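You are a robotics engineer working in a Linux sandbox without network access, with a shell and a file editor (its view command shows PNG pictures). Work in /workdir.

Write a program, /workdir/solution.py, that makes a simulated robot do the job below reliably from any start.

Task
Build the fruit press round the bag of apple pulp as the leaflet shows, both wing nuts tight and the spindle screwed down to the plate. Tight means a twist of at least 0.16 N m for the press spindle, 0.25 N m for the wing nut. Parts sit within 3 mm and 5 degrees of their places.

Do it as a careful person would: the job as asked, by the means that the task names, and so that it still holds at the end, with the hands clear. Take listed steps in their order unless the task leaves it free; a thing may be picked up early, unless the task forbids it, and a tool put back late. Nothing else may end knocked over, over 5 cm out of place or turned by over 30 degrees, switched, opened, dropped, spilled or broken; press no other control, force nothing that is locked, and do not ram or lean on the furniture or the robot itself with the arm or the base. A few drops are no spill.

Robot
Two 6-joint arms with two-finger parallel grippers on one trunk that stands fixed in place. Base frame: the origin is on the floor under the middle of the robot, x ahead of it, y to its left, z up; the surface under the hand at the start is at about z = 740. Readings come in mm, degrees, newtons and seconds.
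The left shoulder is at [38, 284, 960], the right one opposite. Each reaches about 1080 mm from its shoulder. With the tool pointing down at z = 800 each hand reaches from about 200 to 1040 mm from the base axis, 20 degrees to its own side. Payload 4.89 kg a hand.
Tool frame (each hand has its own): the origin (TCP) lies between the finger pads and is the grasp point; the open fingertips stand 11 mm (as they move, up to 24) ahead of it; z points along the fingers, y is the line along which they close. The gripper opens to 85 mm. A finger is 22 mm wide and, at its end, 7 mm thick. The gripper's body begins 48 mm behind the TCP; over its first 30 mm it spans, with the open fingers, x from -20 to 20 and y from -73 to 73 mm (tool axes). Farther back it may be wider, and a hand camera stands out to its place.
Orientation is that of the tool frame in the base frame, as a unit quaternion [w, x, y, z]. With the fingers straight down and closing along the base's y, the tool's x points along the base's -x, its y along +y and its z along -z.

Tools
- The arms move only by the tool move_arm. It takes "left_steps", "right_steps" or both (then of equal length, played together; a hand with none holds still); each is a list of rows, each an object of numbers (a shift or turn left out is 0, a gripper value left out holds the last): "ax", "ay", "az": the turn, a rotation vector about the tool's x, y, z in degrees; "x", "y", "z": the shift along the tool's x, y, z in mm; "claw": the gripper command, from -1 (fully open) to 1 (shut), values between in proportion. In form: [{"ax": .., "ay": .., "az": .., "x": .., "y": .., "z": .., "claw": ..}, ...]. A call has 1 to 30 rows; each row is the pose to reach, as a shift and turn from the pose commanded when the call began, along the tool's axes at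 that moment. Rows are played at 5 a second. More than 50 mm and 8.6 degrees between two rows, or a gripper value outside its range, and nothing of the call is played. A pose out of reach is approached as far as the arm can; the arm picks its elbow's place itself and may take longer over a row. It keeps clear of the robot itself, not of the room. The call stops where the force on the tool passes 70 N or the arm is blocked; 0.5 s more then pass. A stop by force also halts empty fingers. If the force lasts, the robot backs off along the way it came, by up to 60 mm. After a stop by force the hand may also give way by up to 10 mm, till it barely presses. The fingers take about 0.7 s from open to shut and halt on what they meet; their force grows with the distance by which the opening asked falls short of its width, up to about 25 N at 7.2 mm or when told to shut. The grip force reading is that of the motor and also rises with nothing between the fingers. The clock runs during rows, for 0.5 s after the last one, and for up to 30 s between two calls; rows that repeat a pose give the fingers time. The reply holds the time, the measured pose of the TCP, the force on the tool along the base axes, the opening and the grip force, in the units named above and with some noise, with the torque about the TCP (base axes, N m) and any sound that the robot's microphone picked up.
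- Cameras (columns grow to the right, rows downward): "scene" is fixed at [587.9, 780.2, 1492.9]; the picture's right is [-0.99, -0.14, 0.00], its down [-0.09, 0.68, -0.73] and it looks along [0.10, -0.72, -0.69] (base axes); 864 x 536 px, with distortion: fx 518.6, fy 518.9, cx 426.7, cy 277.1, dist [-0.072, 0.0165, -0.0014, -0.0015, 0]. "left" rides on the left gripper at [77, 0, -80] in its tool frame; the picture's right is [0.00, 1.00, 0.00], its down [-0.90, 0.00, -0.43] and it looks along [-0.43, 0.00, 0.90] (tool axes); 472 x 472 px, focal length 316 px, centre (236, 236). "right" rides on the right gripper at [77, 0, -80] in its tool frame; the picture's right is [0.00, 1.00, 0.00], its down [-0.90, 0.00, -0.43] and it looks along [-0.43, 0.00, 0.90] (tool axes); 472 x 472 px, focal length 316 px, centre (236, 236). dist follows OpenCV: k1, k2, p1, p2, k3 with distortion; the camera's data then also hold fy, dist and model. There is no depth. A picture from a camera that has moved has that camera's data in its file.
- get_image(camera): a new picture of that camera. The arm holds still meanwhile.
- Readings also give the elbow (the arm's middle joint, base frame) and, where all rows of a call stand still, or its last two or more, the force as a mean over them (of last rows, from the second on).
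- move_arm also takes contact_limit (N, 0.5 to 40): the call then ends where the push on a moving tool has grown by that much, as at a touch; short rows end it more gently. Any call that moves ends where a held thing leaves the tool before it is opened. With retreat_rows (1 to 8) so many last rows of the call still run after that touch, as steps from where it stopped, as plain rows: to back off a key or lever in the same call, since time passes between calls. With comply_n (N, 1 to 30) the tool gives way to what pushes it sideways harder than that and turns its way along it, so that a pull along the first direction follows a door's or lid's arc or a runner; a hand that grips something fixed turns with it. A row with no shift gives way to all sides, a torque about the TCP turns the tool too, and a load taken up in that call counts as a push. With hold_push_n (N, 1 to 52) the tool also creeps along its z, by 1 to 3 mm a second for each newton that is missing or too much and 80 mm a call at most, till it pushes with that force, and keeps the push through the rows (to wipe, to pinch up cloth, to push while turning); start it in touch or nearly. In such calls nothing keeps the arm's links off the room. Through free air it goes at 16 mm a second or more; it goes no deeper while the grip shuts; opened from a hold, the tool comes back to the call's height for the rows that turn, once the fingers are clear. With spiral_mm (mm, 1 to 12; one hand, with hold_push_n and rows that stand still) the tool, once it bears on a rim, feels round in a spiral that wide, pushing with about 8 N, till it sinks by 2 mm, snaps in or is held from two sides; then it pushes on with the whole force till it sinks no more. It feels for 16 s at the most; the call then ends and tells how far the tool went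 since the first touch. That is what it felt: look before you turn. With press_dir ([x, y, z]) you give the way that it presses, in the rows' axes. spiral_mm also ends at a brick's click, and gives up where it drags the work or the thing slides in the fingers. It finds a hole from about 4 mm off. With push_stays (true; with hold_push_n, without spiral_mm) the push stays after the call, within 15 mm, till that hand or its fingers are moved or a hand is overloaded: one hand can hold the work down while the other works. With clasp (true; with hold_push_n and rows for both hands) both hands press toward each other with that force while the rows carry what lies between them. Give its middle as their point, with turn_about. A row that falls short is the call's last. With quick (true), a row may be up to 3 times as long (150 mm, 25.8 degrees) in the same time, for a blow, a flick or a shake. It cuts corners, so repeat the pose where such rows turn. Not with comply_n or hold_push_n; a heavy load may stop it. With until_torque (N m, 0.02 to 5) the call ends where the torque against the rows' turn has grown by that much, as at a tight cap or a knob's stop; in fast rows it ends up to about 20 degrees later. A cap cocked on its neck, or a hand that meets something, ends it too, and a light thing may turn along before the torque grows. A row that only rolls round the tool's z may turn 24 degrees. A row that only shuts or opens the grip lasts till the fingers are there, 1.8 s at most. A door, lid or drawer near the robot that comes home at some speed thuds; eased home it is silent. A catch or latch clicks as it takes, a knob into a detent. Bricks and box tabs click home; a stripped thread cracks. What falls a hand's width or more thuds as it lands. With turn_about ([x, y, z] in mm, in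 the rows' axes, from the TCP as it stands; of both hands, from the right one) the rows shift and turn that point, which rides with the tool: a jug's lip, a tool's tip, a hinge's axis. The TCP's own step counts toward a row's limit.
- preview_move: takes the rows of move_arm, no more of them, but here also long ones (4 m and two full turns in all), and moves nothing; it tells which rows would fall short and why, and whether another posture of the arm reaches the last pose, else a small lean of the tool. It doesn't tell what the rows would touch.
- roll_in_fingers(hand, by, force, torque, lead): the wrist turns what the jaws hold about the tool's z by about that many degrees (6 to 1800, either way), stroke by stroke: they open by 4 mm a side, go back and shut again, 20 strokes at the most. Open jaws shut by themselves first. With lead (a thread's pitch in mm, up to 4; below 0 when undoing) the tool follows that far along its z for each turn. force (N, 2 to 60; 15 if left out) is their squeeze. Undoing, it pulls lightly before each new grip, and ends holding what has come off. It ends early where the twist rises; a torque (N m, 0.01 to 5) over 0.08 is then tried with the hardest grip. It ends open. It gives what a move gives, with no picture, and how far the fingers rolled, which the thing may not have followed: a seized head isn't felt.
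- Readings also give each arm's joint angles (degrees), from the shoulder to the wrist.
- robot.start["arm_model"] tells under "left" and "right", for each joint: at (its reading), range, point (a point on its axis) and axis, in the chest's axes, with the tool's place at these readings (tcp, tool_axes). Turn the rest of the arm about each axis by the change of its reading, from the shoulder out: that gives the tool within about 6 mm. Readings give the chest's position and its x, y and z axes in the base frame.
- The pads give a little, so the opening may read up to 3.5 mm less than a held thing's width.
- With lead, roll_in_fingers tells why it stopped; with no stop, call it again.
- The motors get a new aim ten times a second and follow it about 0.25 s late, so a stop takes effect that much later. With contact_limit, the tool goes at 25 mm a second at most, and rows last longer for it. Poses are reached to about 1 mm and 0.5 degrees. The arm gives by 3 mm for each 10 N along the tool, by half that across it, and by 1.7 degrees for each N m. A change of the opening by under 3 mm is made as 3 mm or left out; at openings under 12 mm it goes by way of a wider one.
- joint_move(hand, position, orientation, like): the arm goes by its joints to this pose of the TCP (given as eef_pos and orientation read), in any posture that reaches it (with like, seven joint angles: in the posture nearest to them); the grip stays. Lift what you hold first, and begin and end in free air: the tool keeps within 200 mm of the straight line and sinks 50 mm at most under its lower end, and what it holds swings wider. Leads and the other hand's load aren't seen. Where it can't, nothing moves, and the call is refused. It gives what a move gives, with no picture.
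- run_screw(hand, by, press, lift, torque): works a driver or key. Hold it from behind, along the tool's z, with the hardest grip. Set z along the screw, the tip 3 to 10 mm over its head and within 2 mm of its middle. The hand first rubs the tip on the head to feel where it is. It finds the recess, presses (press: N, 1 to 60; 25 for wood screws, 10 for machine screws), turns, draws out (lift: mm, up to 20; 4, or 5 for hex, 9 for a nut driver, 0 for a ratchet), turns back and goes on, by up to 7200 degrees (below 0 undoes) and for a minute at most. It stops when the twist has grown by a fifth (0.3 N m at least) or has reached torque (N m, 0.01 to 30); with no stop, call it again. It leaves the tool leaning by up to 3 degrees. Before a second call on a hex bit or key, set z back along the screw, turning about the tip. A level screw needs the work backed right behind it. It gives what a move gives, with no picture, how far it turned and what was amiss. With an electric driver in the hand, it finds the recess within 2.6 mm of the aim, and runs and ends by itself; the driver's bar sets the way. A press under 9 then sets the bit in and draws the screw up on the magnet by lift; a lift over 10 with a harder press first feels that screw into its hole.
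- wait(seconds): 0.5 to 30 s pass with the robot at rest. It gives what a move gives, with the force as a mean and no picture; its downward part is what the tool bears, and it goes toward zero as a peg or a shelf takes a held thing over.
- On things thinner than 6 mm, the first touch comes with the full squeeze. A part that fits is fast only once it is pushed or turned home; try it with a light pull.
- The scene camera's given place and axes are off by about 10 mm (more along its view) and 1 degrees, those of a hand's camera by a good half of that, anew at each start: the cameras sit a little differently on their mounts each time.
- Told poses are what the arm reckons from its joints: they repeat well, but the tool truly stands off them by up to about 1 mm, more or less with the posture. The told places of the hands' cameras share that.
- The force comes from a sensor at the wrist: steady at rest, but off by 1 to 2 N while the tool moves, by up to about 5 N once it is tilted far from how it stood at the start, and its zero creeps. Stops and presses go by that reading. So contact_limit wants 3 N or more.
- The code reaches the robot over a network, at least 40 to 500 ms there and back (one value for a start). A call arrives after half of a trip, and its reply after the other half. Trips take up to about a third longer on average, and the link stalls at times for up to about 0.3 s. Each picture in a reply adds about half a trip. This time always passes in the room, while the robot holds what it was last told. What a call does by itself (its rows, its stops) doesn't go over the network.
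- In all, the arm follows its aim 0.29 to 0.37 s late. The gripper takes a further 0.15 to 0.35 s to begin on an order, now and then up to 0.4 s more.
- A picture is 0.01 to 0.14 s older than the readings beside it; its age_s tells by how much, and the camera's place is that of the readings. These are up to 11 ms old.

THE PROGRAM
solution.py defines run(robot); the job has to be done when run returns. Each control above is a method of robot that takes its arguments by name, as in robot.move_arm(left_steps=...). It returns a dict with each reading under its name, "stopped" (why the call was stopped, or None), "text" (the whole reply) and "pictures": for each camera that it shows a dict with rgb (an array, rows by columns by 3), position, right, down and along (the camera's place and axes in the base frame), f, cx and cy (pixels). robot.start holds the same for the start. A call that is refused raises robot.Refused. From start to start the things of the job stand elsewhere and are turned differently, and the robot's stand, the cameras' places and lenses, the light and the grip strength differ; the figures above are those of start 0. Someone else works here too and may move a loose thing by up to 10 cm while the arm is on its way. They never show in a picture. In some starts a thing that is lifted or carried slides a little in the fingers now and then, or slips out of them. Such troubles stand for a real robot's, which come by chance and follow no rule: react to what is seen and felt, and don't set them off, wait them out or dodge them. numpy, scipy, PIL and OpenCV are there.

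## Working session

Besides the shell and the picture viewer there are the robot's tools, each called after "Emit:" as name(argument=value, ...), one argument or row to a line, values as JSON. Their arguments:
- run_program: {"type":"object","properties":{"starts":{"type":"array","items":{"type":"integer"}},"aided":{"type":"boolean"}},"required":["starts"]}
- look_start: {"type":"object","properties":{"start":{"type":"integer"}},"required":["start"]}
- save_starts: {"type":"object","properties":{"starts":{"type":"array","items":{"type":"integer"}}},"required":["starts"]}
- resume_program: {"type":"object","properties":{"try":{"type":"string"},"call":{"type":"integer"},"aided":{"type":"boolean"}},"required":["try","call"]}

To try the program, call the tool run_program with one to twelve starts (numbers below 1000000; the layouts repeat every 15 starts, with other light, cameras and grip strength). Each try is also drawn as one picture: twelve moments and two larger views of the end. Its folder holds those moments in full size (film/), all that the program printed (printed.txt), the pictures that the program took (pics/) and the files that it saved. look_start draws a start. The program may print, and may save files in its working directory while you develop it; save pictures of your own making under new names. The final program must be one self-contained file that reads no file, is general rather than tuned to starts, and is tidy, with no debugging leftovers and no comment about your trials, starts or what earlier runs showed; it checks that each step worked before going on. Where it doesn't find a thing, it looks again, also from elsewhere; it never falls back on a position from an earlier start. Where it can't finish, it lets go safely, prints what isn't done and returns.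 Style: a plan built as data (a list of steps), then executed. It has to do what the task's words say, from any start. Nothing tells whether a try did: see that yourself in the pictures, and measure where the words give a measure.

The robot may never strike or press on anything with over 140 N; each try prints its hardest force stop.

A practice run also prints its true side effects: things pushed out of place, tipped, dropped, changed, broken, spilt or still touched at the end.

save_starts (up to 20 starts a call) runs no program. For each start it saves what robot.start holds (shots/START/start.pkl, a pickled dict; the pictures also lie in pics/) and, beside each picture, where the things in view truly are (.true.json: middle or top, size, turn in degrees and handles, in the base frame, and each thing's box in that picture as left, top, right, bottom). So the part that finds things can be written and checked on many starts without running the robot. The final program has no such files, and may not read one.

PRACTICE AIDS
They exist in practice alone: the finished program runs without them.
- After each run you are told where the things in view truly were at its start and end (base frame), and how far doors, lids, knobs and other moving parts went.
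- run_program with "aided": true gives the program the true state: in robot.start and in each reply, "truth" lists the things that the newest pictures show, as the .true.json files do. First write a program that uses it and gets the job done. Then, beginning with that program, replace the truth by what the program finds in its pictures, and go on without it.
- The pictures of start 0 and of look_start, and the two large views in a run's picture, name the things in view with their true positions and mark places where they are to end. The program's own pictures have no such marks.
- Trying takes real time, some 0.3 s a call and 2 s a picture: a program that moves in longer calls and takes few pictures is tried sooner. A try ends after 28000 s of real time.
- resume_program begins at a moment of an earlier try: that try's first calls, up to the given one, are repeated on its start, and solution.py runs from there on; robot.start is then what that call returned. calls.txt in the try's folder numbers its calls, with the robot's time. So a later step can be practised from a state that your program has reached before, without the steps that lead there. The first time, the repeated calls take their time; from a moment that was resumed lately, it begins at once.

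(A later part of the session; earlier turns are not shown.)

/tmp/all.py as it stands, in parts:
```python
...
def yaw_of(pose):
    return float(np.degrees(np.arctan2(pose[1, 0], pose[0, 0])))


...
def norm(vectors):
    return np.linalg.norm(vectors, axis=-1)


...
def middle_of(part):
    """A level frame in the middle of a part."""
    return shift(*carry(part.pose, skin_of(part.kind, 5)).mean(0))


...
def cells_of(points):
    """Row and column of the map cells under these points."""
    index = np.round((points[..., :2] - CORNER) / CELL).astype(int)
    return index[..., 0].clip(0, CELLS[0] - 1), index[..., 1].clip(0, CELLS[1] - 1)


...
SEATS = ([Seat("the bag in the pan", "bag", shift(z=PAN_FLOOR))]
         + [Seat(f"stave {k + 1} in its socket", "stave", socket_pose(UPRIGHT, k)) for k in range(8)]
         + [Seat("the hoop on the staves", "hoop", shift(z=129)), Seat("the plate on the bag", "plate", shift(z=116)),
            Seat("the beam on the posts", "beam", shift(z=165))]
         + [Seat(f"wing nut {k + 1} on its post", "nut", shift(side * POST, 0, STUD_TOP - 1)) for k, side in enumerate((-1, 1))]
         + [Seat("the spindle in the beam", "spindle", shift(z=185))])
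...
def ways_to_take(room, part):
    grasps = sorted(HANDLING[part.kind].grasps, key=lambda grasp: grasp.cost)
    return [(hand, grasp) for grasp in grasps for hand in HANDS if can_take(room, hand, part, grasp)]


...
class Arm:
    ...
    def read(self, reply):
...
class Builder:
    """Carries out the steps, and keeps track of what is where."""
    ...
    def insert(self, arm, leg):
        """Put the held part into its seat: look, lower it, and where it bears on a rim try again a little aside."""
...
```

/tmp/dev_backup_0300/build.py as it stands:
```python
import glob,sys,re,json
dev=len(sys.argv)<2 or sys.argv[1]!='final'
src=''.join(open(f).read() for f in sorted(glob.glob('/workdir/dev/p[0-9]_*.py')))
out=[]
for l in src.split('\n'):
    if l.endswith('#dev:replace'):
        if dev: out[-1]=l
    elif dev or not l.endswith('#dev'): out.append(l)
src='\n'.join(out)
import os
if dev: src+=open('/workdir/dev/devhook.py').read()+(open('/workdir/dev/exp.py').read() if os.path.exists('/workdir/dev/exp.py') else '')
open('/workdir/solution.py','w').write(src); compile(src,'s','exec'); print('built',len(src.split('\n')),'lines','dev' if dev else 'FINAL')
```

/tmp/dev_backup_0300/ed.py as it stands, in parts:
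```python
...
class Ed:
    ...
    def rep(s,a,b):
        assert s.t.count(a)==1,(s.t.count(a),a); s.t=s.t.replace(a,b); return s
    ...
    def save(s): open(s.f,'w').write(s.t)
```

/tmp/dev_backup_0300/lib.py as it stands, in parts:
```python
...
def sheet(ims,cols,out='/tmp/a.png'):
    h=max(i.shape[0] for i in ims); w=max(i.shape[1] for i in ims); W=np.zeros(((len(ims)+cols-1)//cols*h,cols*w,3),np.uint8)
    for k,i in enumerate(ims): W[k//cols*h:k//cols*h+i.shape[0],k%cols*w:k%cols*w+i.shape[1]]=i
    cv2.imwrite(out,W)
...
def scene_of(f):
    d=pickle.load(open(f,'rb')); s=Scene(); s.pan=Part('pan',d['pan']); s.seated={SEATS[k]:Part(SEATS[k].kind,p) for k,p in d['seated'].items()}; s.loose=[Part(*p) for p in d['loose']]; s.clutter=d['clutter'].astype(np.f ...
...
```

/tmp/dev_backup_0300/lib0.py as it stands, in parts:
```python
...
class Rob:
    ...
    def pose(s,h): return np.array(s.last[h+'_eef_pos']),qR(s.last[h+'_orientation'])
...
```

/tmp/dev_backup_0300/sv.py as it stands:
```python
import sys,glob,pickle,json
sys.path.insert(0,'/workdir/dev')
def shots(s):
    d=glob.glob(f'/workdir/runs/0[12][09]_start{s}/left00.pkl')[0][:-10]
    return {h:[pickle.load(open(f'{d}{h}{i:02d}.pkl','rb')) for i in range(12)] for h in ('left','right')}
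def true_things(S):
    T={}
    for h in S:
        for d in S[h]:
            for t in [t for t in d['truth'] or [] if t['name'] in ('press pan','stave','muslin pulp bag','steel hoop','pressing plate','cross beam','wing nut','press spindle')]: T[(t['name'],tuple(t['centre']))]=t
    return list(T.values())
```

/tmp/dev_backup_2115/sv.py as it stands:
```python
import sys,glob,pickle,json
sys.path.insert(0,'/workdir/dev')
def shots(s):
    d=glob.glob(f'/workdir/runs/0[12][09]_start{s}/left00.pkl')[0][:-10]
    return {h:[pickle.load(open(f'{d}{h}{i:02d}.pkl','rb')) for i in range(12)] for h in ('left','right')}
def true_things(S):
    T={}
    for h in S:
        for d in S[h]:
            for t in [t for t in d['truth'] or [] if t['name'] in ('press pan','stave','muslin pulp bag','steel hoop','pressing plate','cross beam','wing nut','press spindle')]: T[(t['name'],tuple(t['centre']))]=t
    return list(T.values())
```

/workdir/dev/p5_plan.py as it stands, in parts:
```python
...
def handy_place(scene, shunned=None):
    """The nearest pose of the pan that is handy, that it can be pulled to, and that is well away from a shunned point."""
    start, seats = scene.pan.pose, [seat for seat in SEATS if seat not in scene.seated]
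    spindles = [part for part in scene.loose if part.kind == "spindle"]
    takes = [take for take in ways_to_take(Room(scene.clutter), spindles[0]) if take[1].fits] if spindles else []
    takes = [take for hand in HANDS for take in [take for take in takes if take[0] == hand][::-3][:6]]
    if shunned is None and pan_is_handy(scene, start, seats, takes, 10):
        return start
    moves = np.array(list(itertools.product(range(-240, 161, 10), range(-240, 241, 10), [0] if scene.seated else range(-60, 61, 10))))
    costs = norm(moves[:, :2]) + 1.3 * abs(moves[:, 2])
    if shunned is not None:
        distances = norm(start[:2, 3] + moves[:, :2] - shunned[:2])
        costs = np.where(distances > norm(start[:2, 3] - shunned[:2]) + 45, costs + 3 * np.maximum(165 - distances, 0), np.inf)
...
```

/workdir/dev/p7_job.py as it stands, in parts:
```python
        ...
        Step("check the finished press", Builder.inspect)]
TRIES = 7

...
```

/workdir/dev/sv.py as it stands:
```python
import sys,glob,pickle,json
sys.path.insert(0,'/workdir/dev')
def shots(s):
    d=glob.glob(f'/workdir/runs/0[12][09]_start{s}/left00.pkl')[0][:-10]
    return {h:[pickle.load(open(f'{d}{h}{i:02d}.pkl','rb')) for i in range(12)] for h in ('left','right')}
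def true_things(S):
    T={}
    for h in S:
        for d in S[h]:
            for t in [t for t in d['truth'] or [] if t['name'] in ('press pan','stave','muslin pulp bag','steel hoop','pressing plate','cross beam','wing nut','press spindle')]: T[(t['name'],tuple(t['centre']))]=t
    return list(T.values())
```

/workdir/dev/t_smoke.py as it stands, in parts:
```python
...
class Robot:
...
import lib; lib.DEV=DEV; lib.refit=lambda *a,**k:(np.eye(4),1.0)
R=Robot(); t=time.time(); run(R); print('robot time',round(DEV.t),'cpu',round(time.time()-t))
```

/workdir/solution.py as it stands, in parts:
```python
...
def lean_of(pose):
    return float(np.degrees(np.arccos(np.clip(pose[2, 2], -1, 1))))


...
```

```bash
cd /workdir/dev; cat t_drop.py; cat lib.py; sed -n 1,110p p3_parts.py
```

```text
import sys; sys.path.insert(0,'/workdir/dev')
args=sys.argv[1:]; sys.argv=sys.argv[:1]; import lib; real_scene=lib.scene_of; exec(open('/workdir/dev/t_plan.py').read())
def state(run,name):
    for f in sorted(glob.glob(f'/workdir/runs/{run}/state/*')):
        sc,d=real_scene(f)
        if d['name'].startswith(name): return sc,d
rng=np.random.default_rng(1)
CASES={'nut':('put wing nut 2','nut',lying(7.5,10,98)),'spindle':('put the spindle','spindle',lying(8,48.5,87,6)),'edge':('put stave 8','stave',lying(15,46,roll=90)),'flat':('put stave 8','stave',lying(5,46)),'bag':('put the bag','bag',lying(28.5,33))}
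for case in args:
  name,kind,rest=CASES[case]; res=[]
  for run in ('024_start0','024_start2','024_start5','024_start9','024_start18','024_start22'):
    for k in range(4):
        sc,d=state(run,name); seat=next(s for s in SEATS if s not in sc.seated); part=next(p for p in sc.loose if p.kind==kind); room=sc.room(part); src=part.pose[:2,3].copy()
        for _ in range(500):
            u=rng.uniform(0,0.85); xy=src*(1-u)+sc.pan.pose[:2,3]*u+rng.normal(0,30,2); part.pose=stand(*xy,TABLE,rng.uniform(0,360))@rest
            pts=carry(part.pose,skin_of(kind,5))
            if room.heights[cells_of(pts)].max()==0 and sc.table[cells_of(pts)].all(): break
        o=[]; t=time.time(); at={h:parking(h) for h in HANDS}; yaw=yaw_of(part.pose); unc=0
        try:
            for _ in range(5):
                if seat in sc.seated: break
                leg=next_leg(sc,seat)
                if leg: do(sc,leg,at,o); continue
                if unc or norm(middle_of(part)[:2,3]-sc.pan.pose[:2,3])>210: o.append('NONE'); break
                unc=1; goal=handy_place(sc,middle_of(part)[:3,3])
                while (leg:=leg_out_of_the_way(sc,goal)): do(sc,leg,at,o)
                h,g=way_to_pull(sc,goal); o.append(f'PULL{h[0]}w{g.width} {(goal-sc.pan.pose)[:2,3]}'); sc.move_press(goal); part=next(p for p in sc.loose if p.kind==kind)
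        except Trouble as e: o.append('FAIL '+str(e))
        print(case,run[9:],xy.round(),f'y{yaw:.0f} d{norm(xy-d["pan"][:2,3]):.0f} {time.time()-t:.0f}s',*o,flush=True)
import sys,os,pickle,glob,time
sys.path.insert(0,'/workdir/dev')
_src=''.join(open(f).read() for f in sorted(glob.glob('/workdir/dev/p[0-9]_*.py')))
open('/tmp/all.py','w').write(_src)
exec(compile(_src,'/tmp/all.py','exec'))
exec(open('/workdir/dev/x_vis.py').read())
from sv import shots,true_things
NAMES={'press pan':'pan','stave':'stave','muslin pulp bag':'bag','steel hoop':'hoop','pressing plate':'plate','cross beam':'beam','wing nut':'nut','press spindle':'spindle'}
def true_pose(t):
    k=NAMES[t['name']]; c=t['centre']
    if k=='stave' and t['tilt']>45: return k,shift(*c)@turn(Z*t['yaw'])@turn(X*90)@shift(z=-46)
    P=stand(c[0],c[1],t['foot_top_z'][0],t['yaw'])
    return k,(P@shift(0,10.3,0) if k=='pan' else P)
def overlay(p,pts,scale=3,pad=25,dots=True,size=None):
    uv=p.project(pts); lo=np.maximum(uv.min(0)-pad,0).astype(int); hi=np.minimum(uv.max(0)+pad,472).astype(int)
    if size: scale=size/max(hi-lo)
    im=cv2.resize(p.rgb[lo[1]:hi[1],lo[0]:hi[0],::-1].clip(0,255).astype(np.uint8),None,fx=scale,fy=scale,interpolation=cv2.INTER_CUBIC)
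    if dots:
        for q in (uv-lo)*scale: cv2.circle(im,(int(q[0]),int(q[1])),1,(255,0,0),-1)
    return im
def sheet(ims,cols,out='/tmp/a.png'):
    h=max(i.shape[0] for i in ims); w=max(i.shape[1] for i in ims); W=np.zeros(((len(ims)+cols-1)//cols*h,cols*w,3),np.uint8)
    for k,i in enumerate(ims): W[k//cols*h:k//cols*h+i.shape[0],k%cols*w:k%cols*w+i.shape[1]]=i
    cv2.imwrite(out,W)
np.set_printoptions(precision=2,suppress=True,linewidth=170)
def survey_pics(s,idx=None):
    MM=pickle.load(open('/workdir/dev/mounts.pkl','rb')); S=shots(s); out=[]
    for h in HANDS:
        P=[pic(d,MM[s,h]) for i,d in enumerate(S[h]) if idx is None or i in idx[h]]; t=table_tint(P)
        for p in P: p.tint=t; mask_gripper(p,MM[s,h],85)
        out+=P
    return out,[true_pose(t) for t in true_things(S)]
def mid(k,P): return carry(P,[0,0,46 if k=='stave' else 0])
def load(f):
    d=pickle.load(open(f,'rb')); p=Picture(cv2.imdecode(d['png'],1),d['pose'],d['focal'],d['centre'],d['tint']); mask_gripper(p,d['mount'],d['opening']); d['pic']=p; d['tool']=d['pose']@inverse(d['mount']); d['n']=int(os.path.basename(f)[:3]); return d
MID={'pan': [0, -10.3, 94], 'stave': [0, 0, 46], 'bag': [0, 0, 33], 'hoop': [0, 0, 8], 'plate': [0, 0, 21.5], 'beam': [0, 0, 11], 'nut': [0, 0, 10], 'spindle': [0, 0, 48.5]}
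def truth_of(d,k,P):
    T=[t for t in d['truth'] or [] if NAMES.get(t['name'])==k]; m=carry(P,MID[k])
    if not T: return None,None
    t=min(T,key=lambda t:norm(t['centre']-m)); return t,m-t['centre']
def scene_of(f):
    d=pickle.load(open(f,'rb')); s=Scene(); s.pan=Part('pan',d['pan']); s.seated={SEATS[k]:Part(SEATS[k].kind,p) for k,p in d['seated'].items()}; s.loose=[Part(*p) for p in d['loose']]; s.clutter=d['clutter'].astype(np.float32); s.table=d['table']; return s,d
def load_survey(f):
    d=pickle.load(open(f,'rb')); P=[]
    for q in d['pics']:
        p=Picture(cv2.imdecode(q['png'],1),q['pose'],q['focal'],q['centre'],q['tint']); p.clear=np.unpackbits(q['clear'])[:472*472].reshape(472,472).astype(np.float32); P.append(p)
    T={}
    for L in d['truth']:
        for t in L or []: T[t['name'],tuple(np.round(np.array(t['centre'])/4))]=t
    return P,[Part(*q) for q in d['parts']],list(T.values()),d['seated']
def crops(P,c,half,n=3,size=300):
    V=sorted([p for p in P if p.shows(p.project(np.array(c,float)))],key=lambda p:norm(p.eye-c))[:n]
    return [overlay(p,np.array(c)+half*np.array([[1,1,0],[-1,-1,0],[1,-1,0],[-1,1,0]]),pad=0,dots=False,size=size) for p in V]


# ---------------------------------------------------------------- shapes of the parts

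class Solid:
    """A convex body given by its corners, with an optional bore along the z axis."""

    def __init__(self, corners, bore=0.0, step=3.0, least=1):
        self.corners, self.bore = np.asarray(corners, float), bore
        hull = ConvexHull(self.corners)
        self.planes = np.unique(hull.equations.round(5), axis=0)
        self.triangles = self.corners[hull.simplices]
        points, along, faces = [], [], []
        for face, (triangle, neighbours) in enumerate(zip(hull.simplices, hull.neighbors)):
            for k, other in enumerate(neighbours):
                a, b = self.corners[np.delete(triangle, k)]
                if other > face and hull.equations[face, :3] @ hull.equations[other, :3] < 0.9999:
                    count = max(least, round(norm(b - a) / step))
                    points += [a + (b - a) * (i + 0.5) / count for i in range(count)]
                    along += [unit(b - a)] * count
                    faces += [hull.equations[[face, other], :3]] * count
        self.points, self.along, self.faces = np.array(points), np.array(along), np.array(faces)

    def outline(self, eye, edges):
        """Add the rim of the body and its sharp edges as seen from the eye."""
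        facing = (self.faces * (eye - self.points)[:, None]).sum(2) > 0
        sharp = self.faces.prod(1).sum(1) < 0.5
        edges.add(self.points, self.along, self.faces.sum(1), ANY, (facing.sum(1) == 1) | (facing.all(1) & sharp))
        if self.bore:
            edges.ring([0, 0, self.corners[:, 2].max()], self.bore, int(8 + self.bore), ANY)

    def hides(self, eye, points, slack=0.4):
        """Which of the points lie in or behind the body."""
        start = points @ self.planes[:, :3].T + self.planes[:, 3] + slack
        rate = (eye - points) @ self.planes[:, :3].T
        crossing = -start / np.where(abs(rate) < 1e-9, 1e-9, rate)
        enter, leave = np.where(rate < 0, crossing, 0).max(1).clip(0), np.where(rate >= 0, crossing, 1).min(1).clip(None, 1)
        hidden = enter < leave
        if self.bore:
            radii = [norm((points + (eye - points) * part[:, None])[:, :2]) for part in (enter, leave)]
            hidden &= np.maximum(*radii) > self.bore + slack
        return hidden

    def holds(self, points, slack=0.0):
        inside = (points @ self.planes[:, :3].T + self.planes[:, 3]).max(-1) <= slack
        return inside & (norm(points[..., :2]) >= self.bore - slack)

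    def skin(self, step):
        """Points all over the surface, about a step apart."""
        points = []
        for a, b, c in self.triangles:
            count = int(max(norm(b - a), norm(c - a), norm(c - b)) / step * 1.5) + 1
            i, j = np.triu_indices(count + 1)
            points.append(a + np.outer(i, b - a) / count + np.outer(j - i, c - a) / count)
        points = np.vstack(points)
        points = points[norm(points[:, :2]) >= self.bore]
        return points[np.unique(np.round(points / step * 1.4), axis=0, return_index=True)[1]]


def box(xs, ys, zs):
    return Solid(list(itertools.product(xs, ys, zs)), least=7)


def lathe(profile, pose=np.eye(4), oval=1.0, bore=0.0):
    """A body of revolution from (radius, height) pairs."""
    sides = 48 if profile[0][0] > 12 else 24
    rings = [heading(np.arange(sides) * 360 / sides) * [radius, radius * oval, 0] + height * Z for radius, height in profile]
    return Solid(carry(pose, np.vstack(rings)), bore)


def wing(side):
    return Solid([(side * x, y, z) for x, z in ((7, 2), (10.8, 5), (18.5, 12.2), (19.2, 16), (18.5, 20), (16, 19.7), (7, 11.5)) for y in (-1.9, 1.9)], step=2)


POST, STUD_TOP, BAG_CORD = 100.5, 189.0, 44.0
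SHAPES = {
    "pan": [lathe([(PAN_RADIUS - 4, 44), (PAN_RADIUS, 61.5)], bore=PAN_RADIUS - 4), lathe([(PAN_RADIUS - 4, 44), (PAN_RADIUS - 4, PAN_FLOOR)]),
            box((-114, -82), (-13, 13), (40, 50)), box((82, 114), (-13, 13), (40, 50)), box((-12, 12), (-106, -80), (44, 58))]
    + [lathe([(7, 50), (7, 165)], shift(side * POST)) for side in (-1, 1)]
    + [lathe([(4, 165), (4, STUD_TOP)], shift(side * POST)) for side in (-1, 1)],
    "bag": [lathe([(27.5, 0), (34.5, 6.3), (37, 17.5), (37, 49), (35, 58.5), (25, 66)], oval=0.77)],
    "stave": [box((-14.7, 14.7), (-4.85, 4.85), (0.3, 91.7))],
    "hoop": [lathe([(64.5, 0), (61.5, 16)], bore=45.5)],
    "plate": [lathe([(41, 0), (41, 13)]), lathe([(15, 13), (15, 41.5), (13.5, 43)])],
    "beam": [box((-115, 115), (-12, 12), (0, 15)), lathe([(18, 0), (18, 22)], bore=6.25)],
    "nut": [lathe([(8.8, 0), (7.65, 11.8)], bore=4.1), wing(-1), wing(1)],
    "spindle": [lathe([(5.7, 0), (5.7, 36)]), lathe([(5.7, 36), (5.7, 78.5)]), lathe([(9.9, 78.5), (9.9, 95.3), (8, 97.5)]),
                lathe([(3.9, -43.7), (5.6, -43), (6.3, -41.3), (6.3, 41.3), (5.6, 43), (3.9, 43.7)], shift(z=88) @ turn(Y * 90))],
}


def finger_tip(opening):
    """How far the fingertips stand ahead of the TCP."""
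    return float(np.interp(opening, [0, 30, 60, 85], [24, 23.6, 18.8, 11]))


@functools.lru_cache(maxsize=None)
def finger_solids(opening):
    tip, face = finger_tip(opening), opening / 2
    solids = []
    for side in (-1, 1):
        layers = [[(8, face, face + 7, tip), (11, face, face + 10, tip - 5), (11, face, face + 14, tip - 12), (11, face, face + 16, tip - 38)],
                  [(14, face + 6, face + 22, tip - 37), (20, face + 3, face + 33, tip - 46), (20, 8, 56 + 0.22 * opening, -58), (20, 8, 56 + 0.22 * opening, -90)]]
        for layer in layers:
            solids.append(Solid([(sign * x, side * y, z) for x, *ys, z in layer for y in ys for sign in (-1, 1)], step=99))
    return solids


HAND_SOLIDS = [box((-20, 20), (-40, 40), (-100, -48)), lathe([(42, -230), (42, -88)]),
               box((68, 102), (-17, 17), (-117, -79)), box((30, 90), (-12, 12), (-135, -100)), box((-55, -30), (-20, 20), (-119, -82))]
```

```bash
cd /workdir/dev; sed -n 1,44p /tmp/s5.txt | cut -c1-170 | sed -n '17,30p'; cat > /tmp/dbg_smoke.py <<'E'
import sys
src=open('/workdir/dev/t_smoke.py').read()
src=src.replace("R=Robot(); t=time.time()","""
_unc=Builder.uncover
def unc(self,kind):
    s=self.scene
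    pickle.dump(dict(name='x',pan=s.pan.pose,seated={SEATS.index(k):p.pose for k,p in s.seated.items()},loose=[(p.kind,p.pose) for p in s.loose],clutter=s.clutter,table=s.table),open(f'/tmp/stuck_{args[0]}_{kind}.pkl','wb'))
    if kind in ('nut','spindle'): sys.exit()
    _unc(self,kind)
Builder.uncover=unc
R=Robot(); t=time.time()""")
exec(src)
E
export OMP_NUM_THREADS=1
(python /tmp/dbg_smoke.py 5 0.2 25 >/tmp/d5.txt 2>&1; python /tmp/dbg_smoke.py 11 0.2 31 > /tmp/d11.txt 2>&1; python /tmp/dbg_smoke.py 0 0.2 20 > /tmp/d0.txt 2>&1 ) &
python /tmp/dbg_smoke.py 4 0.2 24 >/tmp/d4.txt 2>&1; python /tmp/dbg_smoke.py 2 0.2 22 >/tmp/d2.txt 2>&1; wait; ls /tmp/stuck_*
```

```text
  519 LEG plate right tilt 12 w 30 [ 961. -177.  740.] -> the plate on the bag
  552 LEG beam right tilt 0 w 36 [ 678. -299.  740.] -> the beam on the posts
  581 LEG nut right tilt 0 w 16.5 [ 808. -294.  740.] -> [690. -95. 740.]
DROP nut [ 739. -161.] 98
Trouble at 'put wing nut 1 on its post': the nut has left the fingers
    send < play < move < travel < set_down < carry_out < fit
  673 LEG nut left tilt 12 w 16.5 [668.  26. 740.] -> [690. -80. 740.]
DROP nut [699. -26.] 98
Trouble at 'put wing nut 1 on its post': the nut has left the fingers
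    send < play < move < travel < set_down < carry_out < fit
  769 LEG nut left tilt 50 w 39 [705. -18. 749.] -> [690. -80. 740.]
  799 LEG nut left tilt 0 w 16.5 [690. -80. 740.] -> wing nut 1 on its post
Trouble at 'put wing nut 2 on its post': no nut is to be had
    fit
/tmp/stuck_0_spindle.pkl
/tmp/stuck_11_nut.pkl
/tmp/stuck_2_spindle.pkl
/tmp/stuck_4_nut.pkl
/tmp/stuck_4_stave.pkl
/tmp/stuck_5_nut.pkl
```

```bash
cd /workdir/dev; cat > /tmp/dbg2.py <<'E'
import sys; sys.path.insert(0,'/workdir/dev')
from lib import *
ims=[]
for f in sorted(glob.glob('/tmp/stuck_*.pkl')):
    kind=f.split('_')[-1][:-4]
    if kind=='stave': continue
    sc,d=scene_of(f); seat=next(s for s in SEATS if s not in sc.seated)
    print(f,'pan',sc.pan.pose[:2,3],round(yaw_of(sc.pan.pose)),seat.name)
    H=sc.room().heights; im=cv2.applyColorMap(np.uint8(np.clip(H,0,200)/200*255),cv2.COLORMAP_TURBO); im[sc.table==0]//=2
    for p in sc.loose:
        if p.kind!=kind: continue
        room=sc.room(p); T=ways_to_take(room,p); m=middle_of(p)[:3,3]
        print('   ',m,'axis',p.pose[:3,2],'d',norm((m-sc.pan.pose[:3,3])[:2]).round(),'takes',len(T),[(h[0],round(g.cost,1),g.width) for h,g in T[:8]])
        r,c=cells_of(m); cv2.circle(im,(int(c),int(r)),14,(255,255,255),1)
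    ims.append(cv2.resize(im[::-1,::-1],None,fx=.9,fy=.9))
sheet(ims,2)
E
OMP_NUM_THREADS=1 python /tmp/dbg2.py
```

```text
/tmp/stuck_0_spindle.pkl pan [713.37 -27.69] -178 the spindle in the beam
    [846.37 -27.84 749.08] axis [0.71 0.71 0.05] d 133.0 takes 0 []
/tmp/stuck_11_nut.pkl pan [789.8  131.67] 80 wing nut 2 on its post
    [807.56 -49.85 749.4 ] axis [0. 0. 1.] d 182.0 takes 0 []
/tmp/stuck_2_spindle.pkl pan [770.14 161.76] -27 the spindle in the beam
    [776.39  78.27 749.08] axis [ 0.82 -0.57  0.05] d 84.0 takes 0 []
/tmp/stuck_4_nut.pkl pan [761.49  83.82] 92 wing nut 2 on its post
    [797.68 -94.62 747.59] axis [-0.91  0.38 -0.14] d 182.0 takes 0 []
/tmp/stuck_5_nut.pkl pan [775.42  59.29] -87 wing nut 2 on its post
    [ 739.5  -159.99  747.59] axis [-0.08 -0.99 -0.14] d 222.0 takes 0 []
```

View /tmp/a.png

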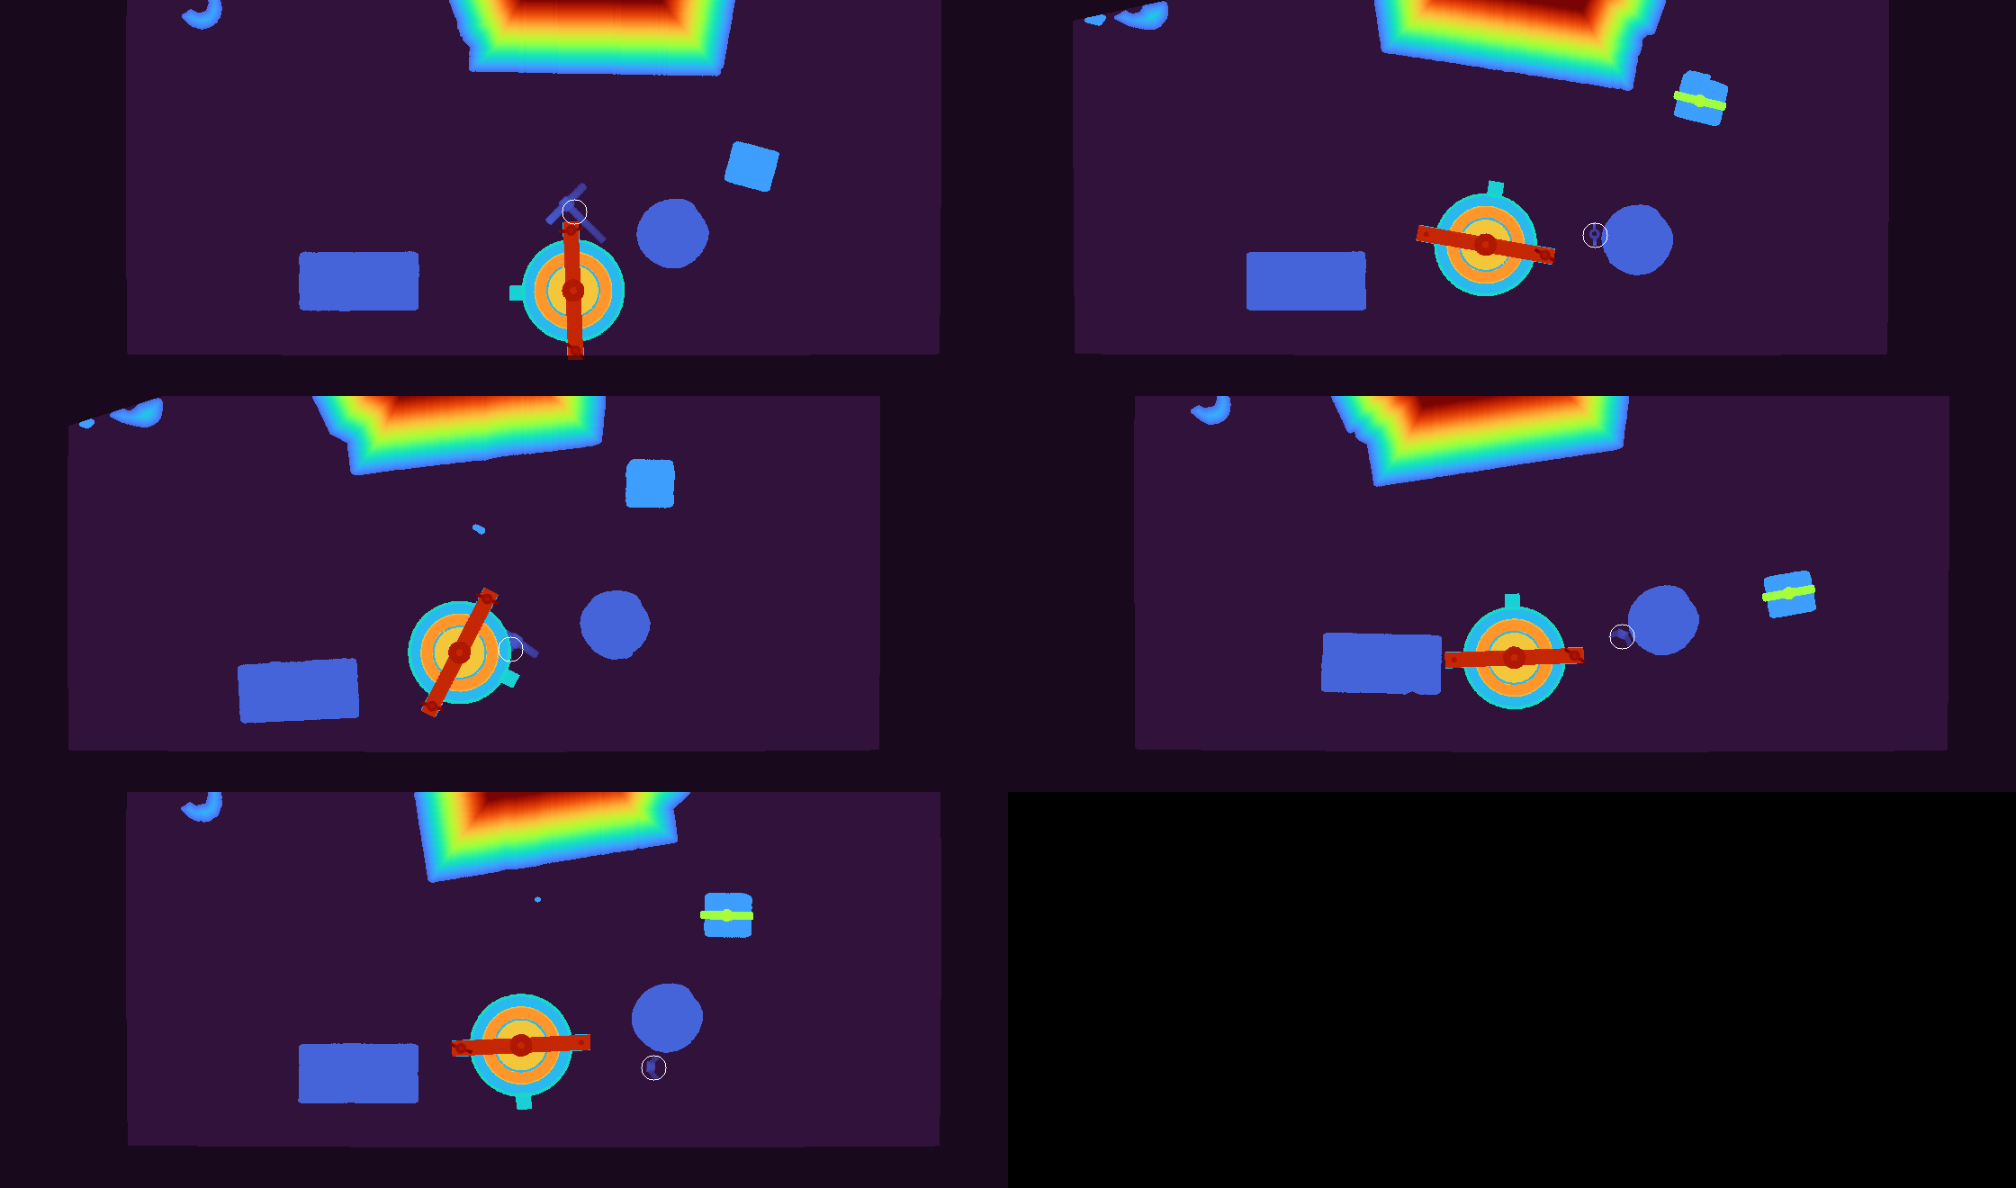

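```bash
cd /workdir/dev; python - <<'E'
from ed import Ed
Ed('p5_plan.py').rep('''spindles = [part for part in scene.loose if part.kind == "spindle"]
    takes''','''spindles = [part for part in scene.loose if part.kind == "spindle" and lean_of(part.pose) < 45]
    takes''').save()
Ed('p7_job.py').rep('TRIES = 7','TRIES = 9').save()
E
mv exp.py /tmp/exp_injected.py
export OMP_NUM_THREADS=1
python t_smoke.py 0 0.2 20 2>&1 | tail -12 | cut -c1-170 & python t_smoke.py 2 0.2 22 2>&1 | tail -12 | cut -c1-170; wait
cd /workdir; python dev/build.py; python /tmp/undef.py | head; grep -c INJECTED solution.py
```

```text
DROP spindle [758.  91.] 87
Trouble at 'put the spindle in the beam': the spindle has left the fingers
    send < play < move < travel < insert < carry_out < fit
 1241 PULL left [770. 162. 740.] -27.27981878972414 -> [750. 242. 740.] -27.27981878972414 w 9
Trouble at 'put the spindle in the beam': no spindle is to be had
    fit
 1332 LEG spindle left tilt 21 w 12 [718. 119. 745.] -> the spindle in the beam
Trouble at 'tighten the spindle in the beam': there is no free way for the arm
    route < travel < screw
The press is built.
The press is built.
robot time 1609 cpu 28
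Trouble at 'put the spindle in the beam': the spindle has left the fingers
    send < play < move < travel < insert < carry_out < fit
 2044 PULL right [713. -28. 740.] -177.8389213436823 -> [703.  82. 740.] -177.8389213436823 w 9
Trouble at 'put the spindle in the beam': no spindle is to be had
    fit
 2146 LEG spindle right tilt 6 w 12.6 [796. -78. 745.] -> [855.  -2. 745.]
 2178 LEG spindle right tilt 27 w 12 [855.  -2. 741.] -> the spindle in the beam
Trouble at 'tighten the spindle in the beam': there is no free way for the arm
    route < travel < screw
The press is built.
The press is built.
robot time 2448 cpu 42
built 2130 lines dev
unused local swing between 90
unused local across match_edges 226
unused local moved misses 281
unused local sides lathe 422
unused local side finger_solids 456
unused local pixels __init__ 595
unused local cells guesses 615
unused local spin guesses 615
unused local anyhow search 705
unused local clouds shape_at 738
0
```

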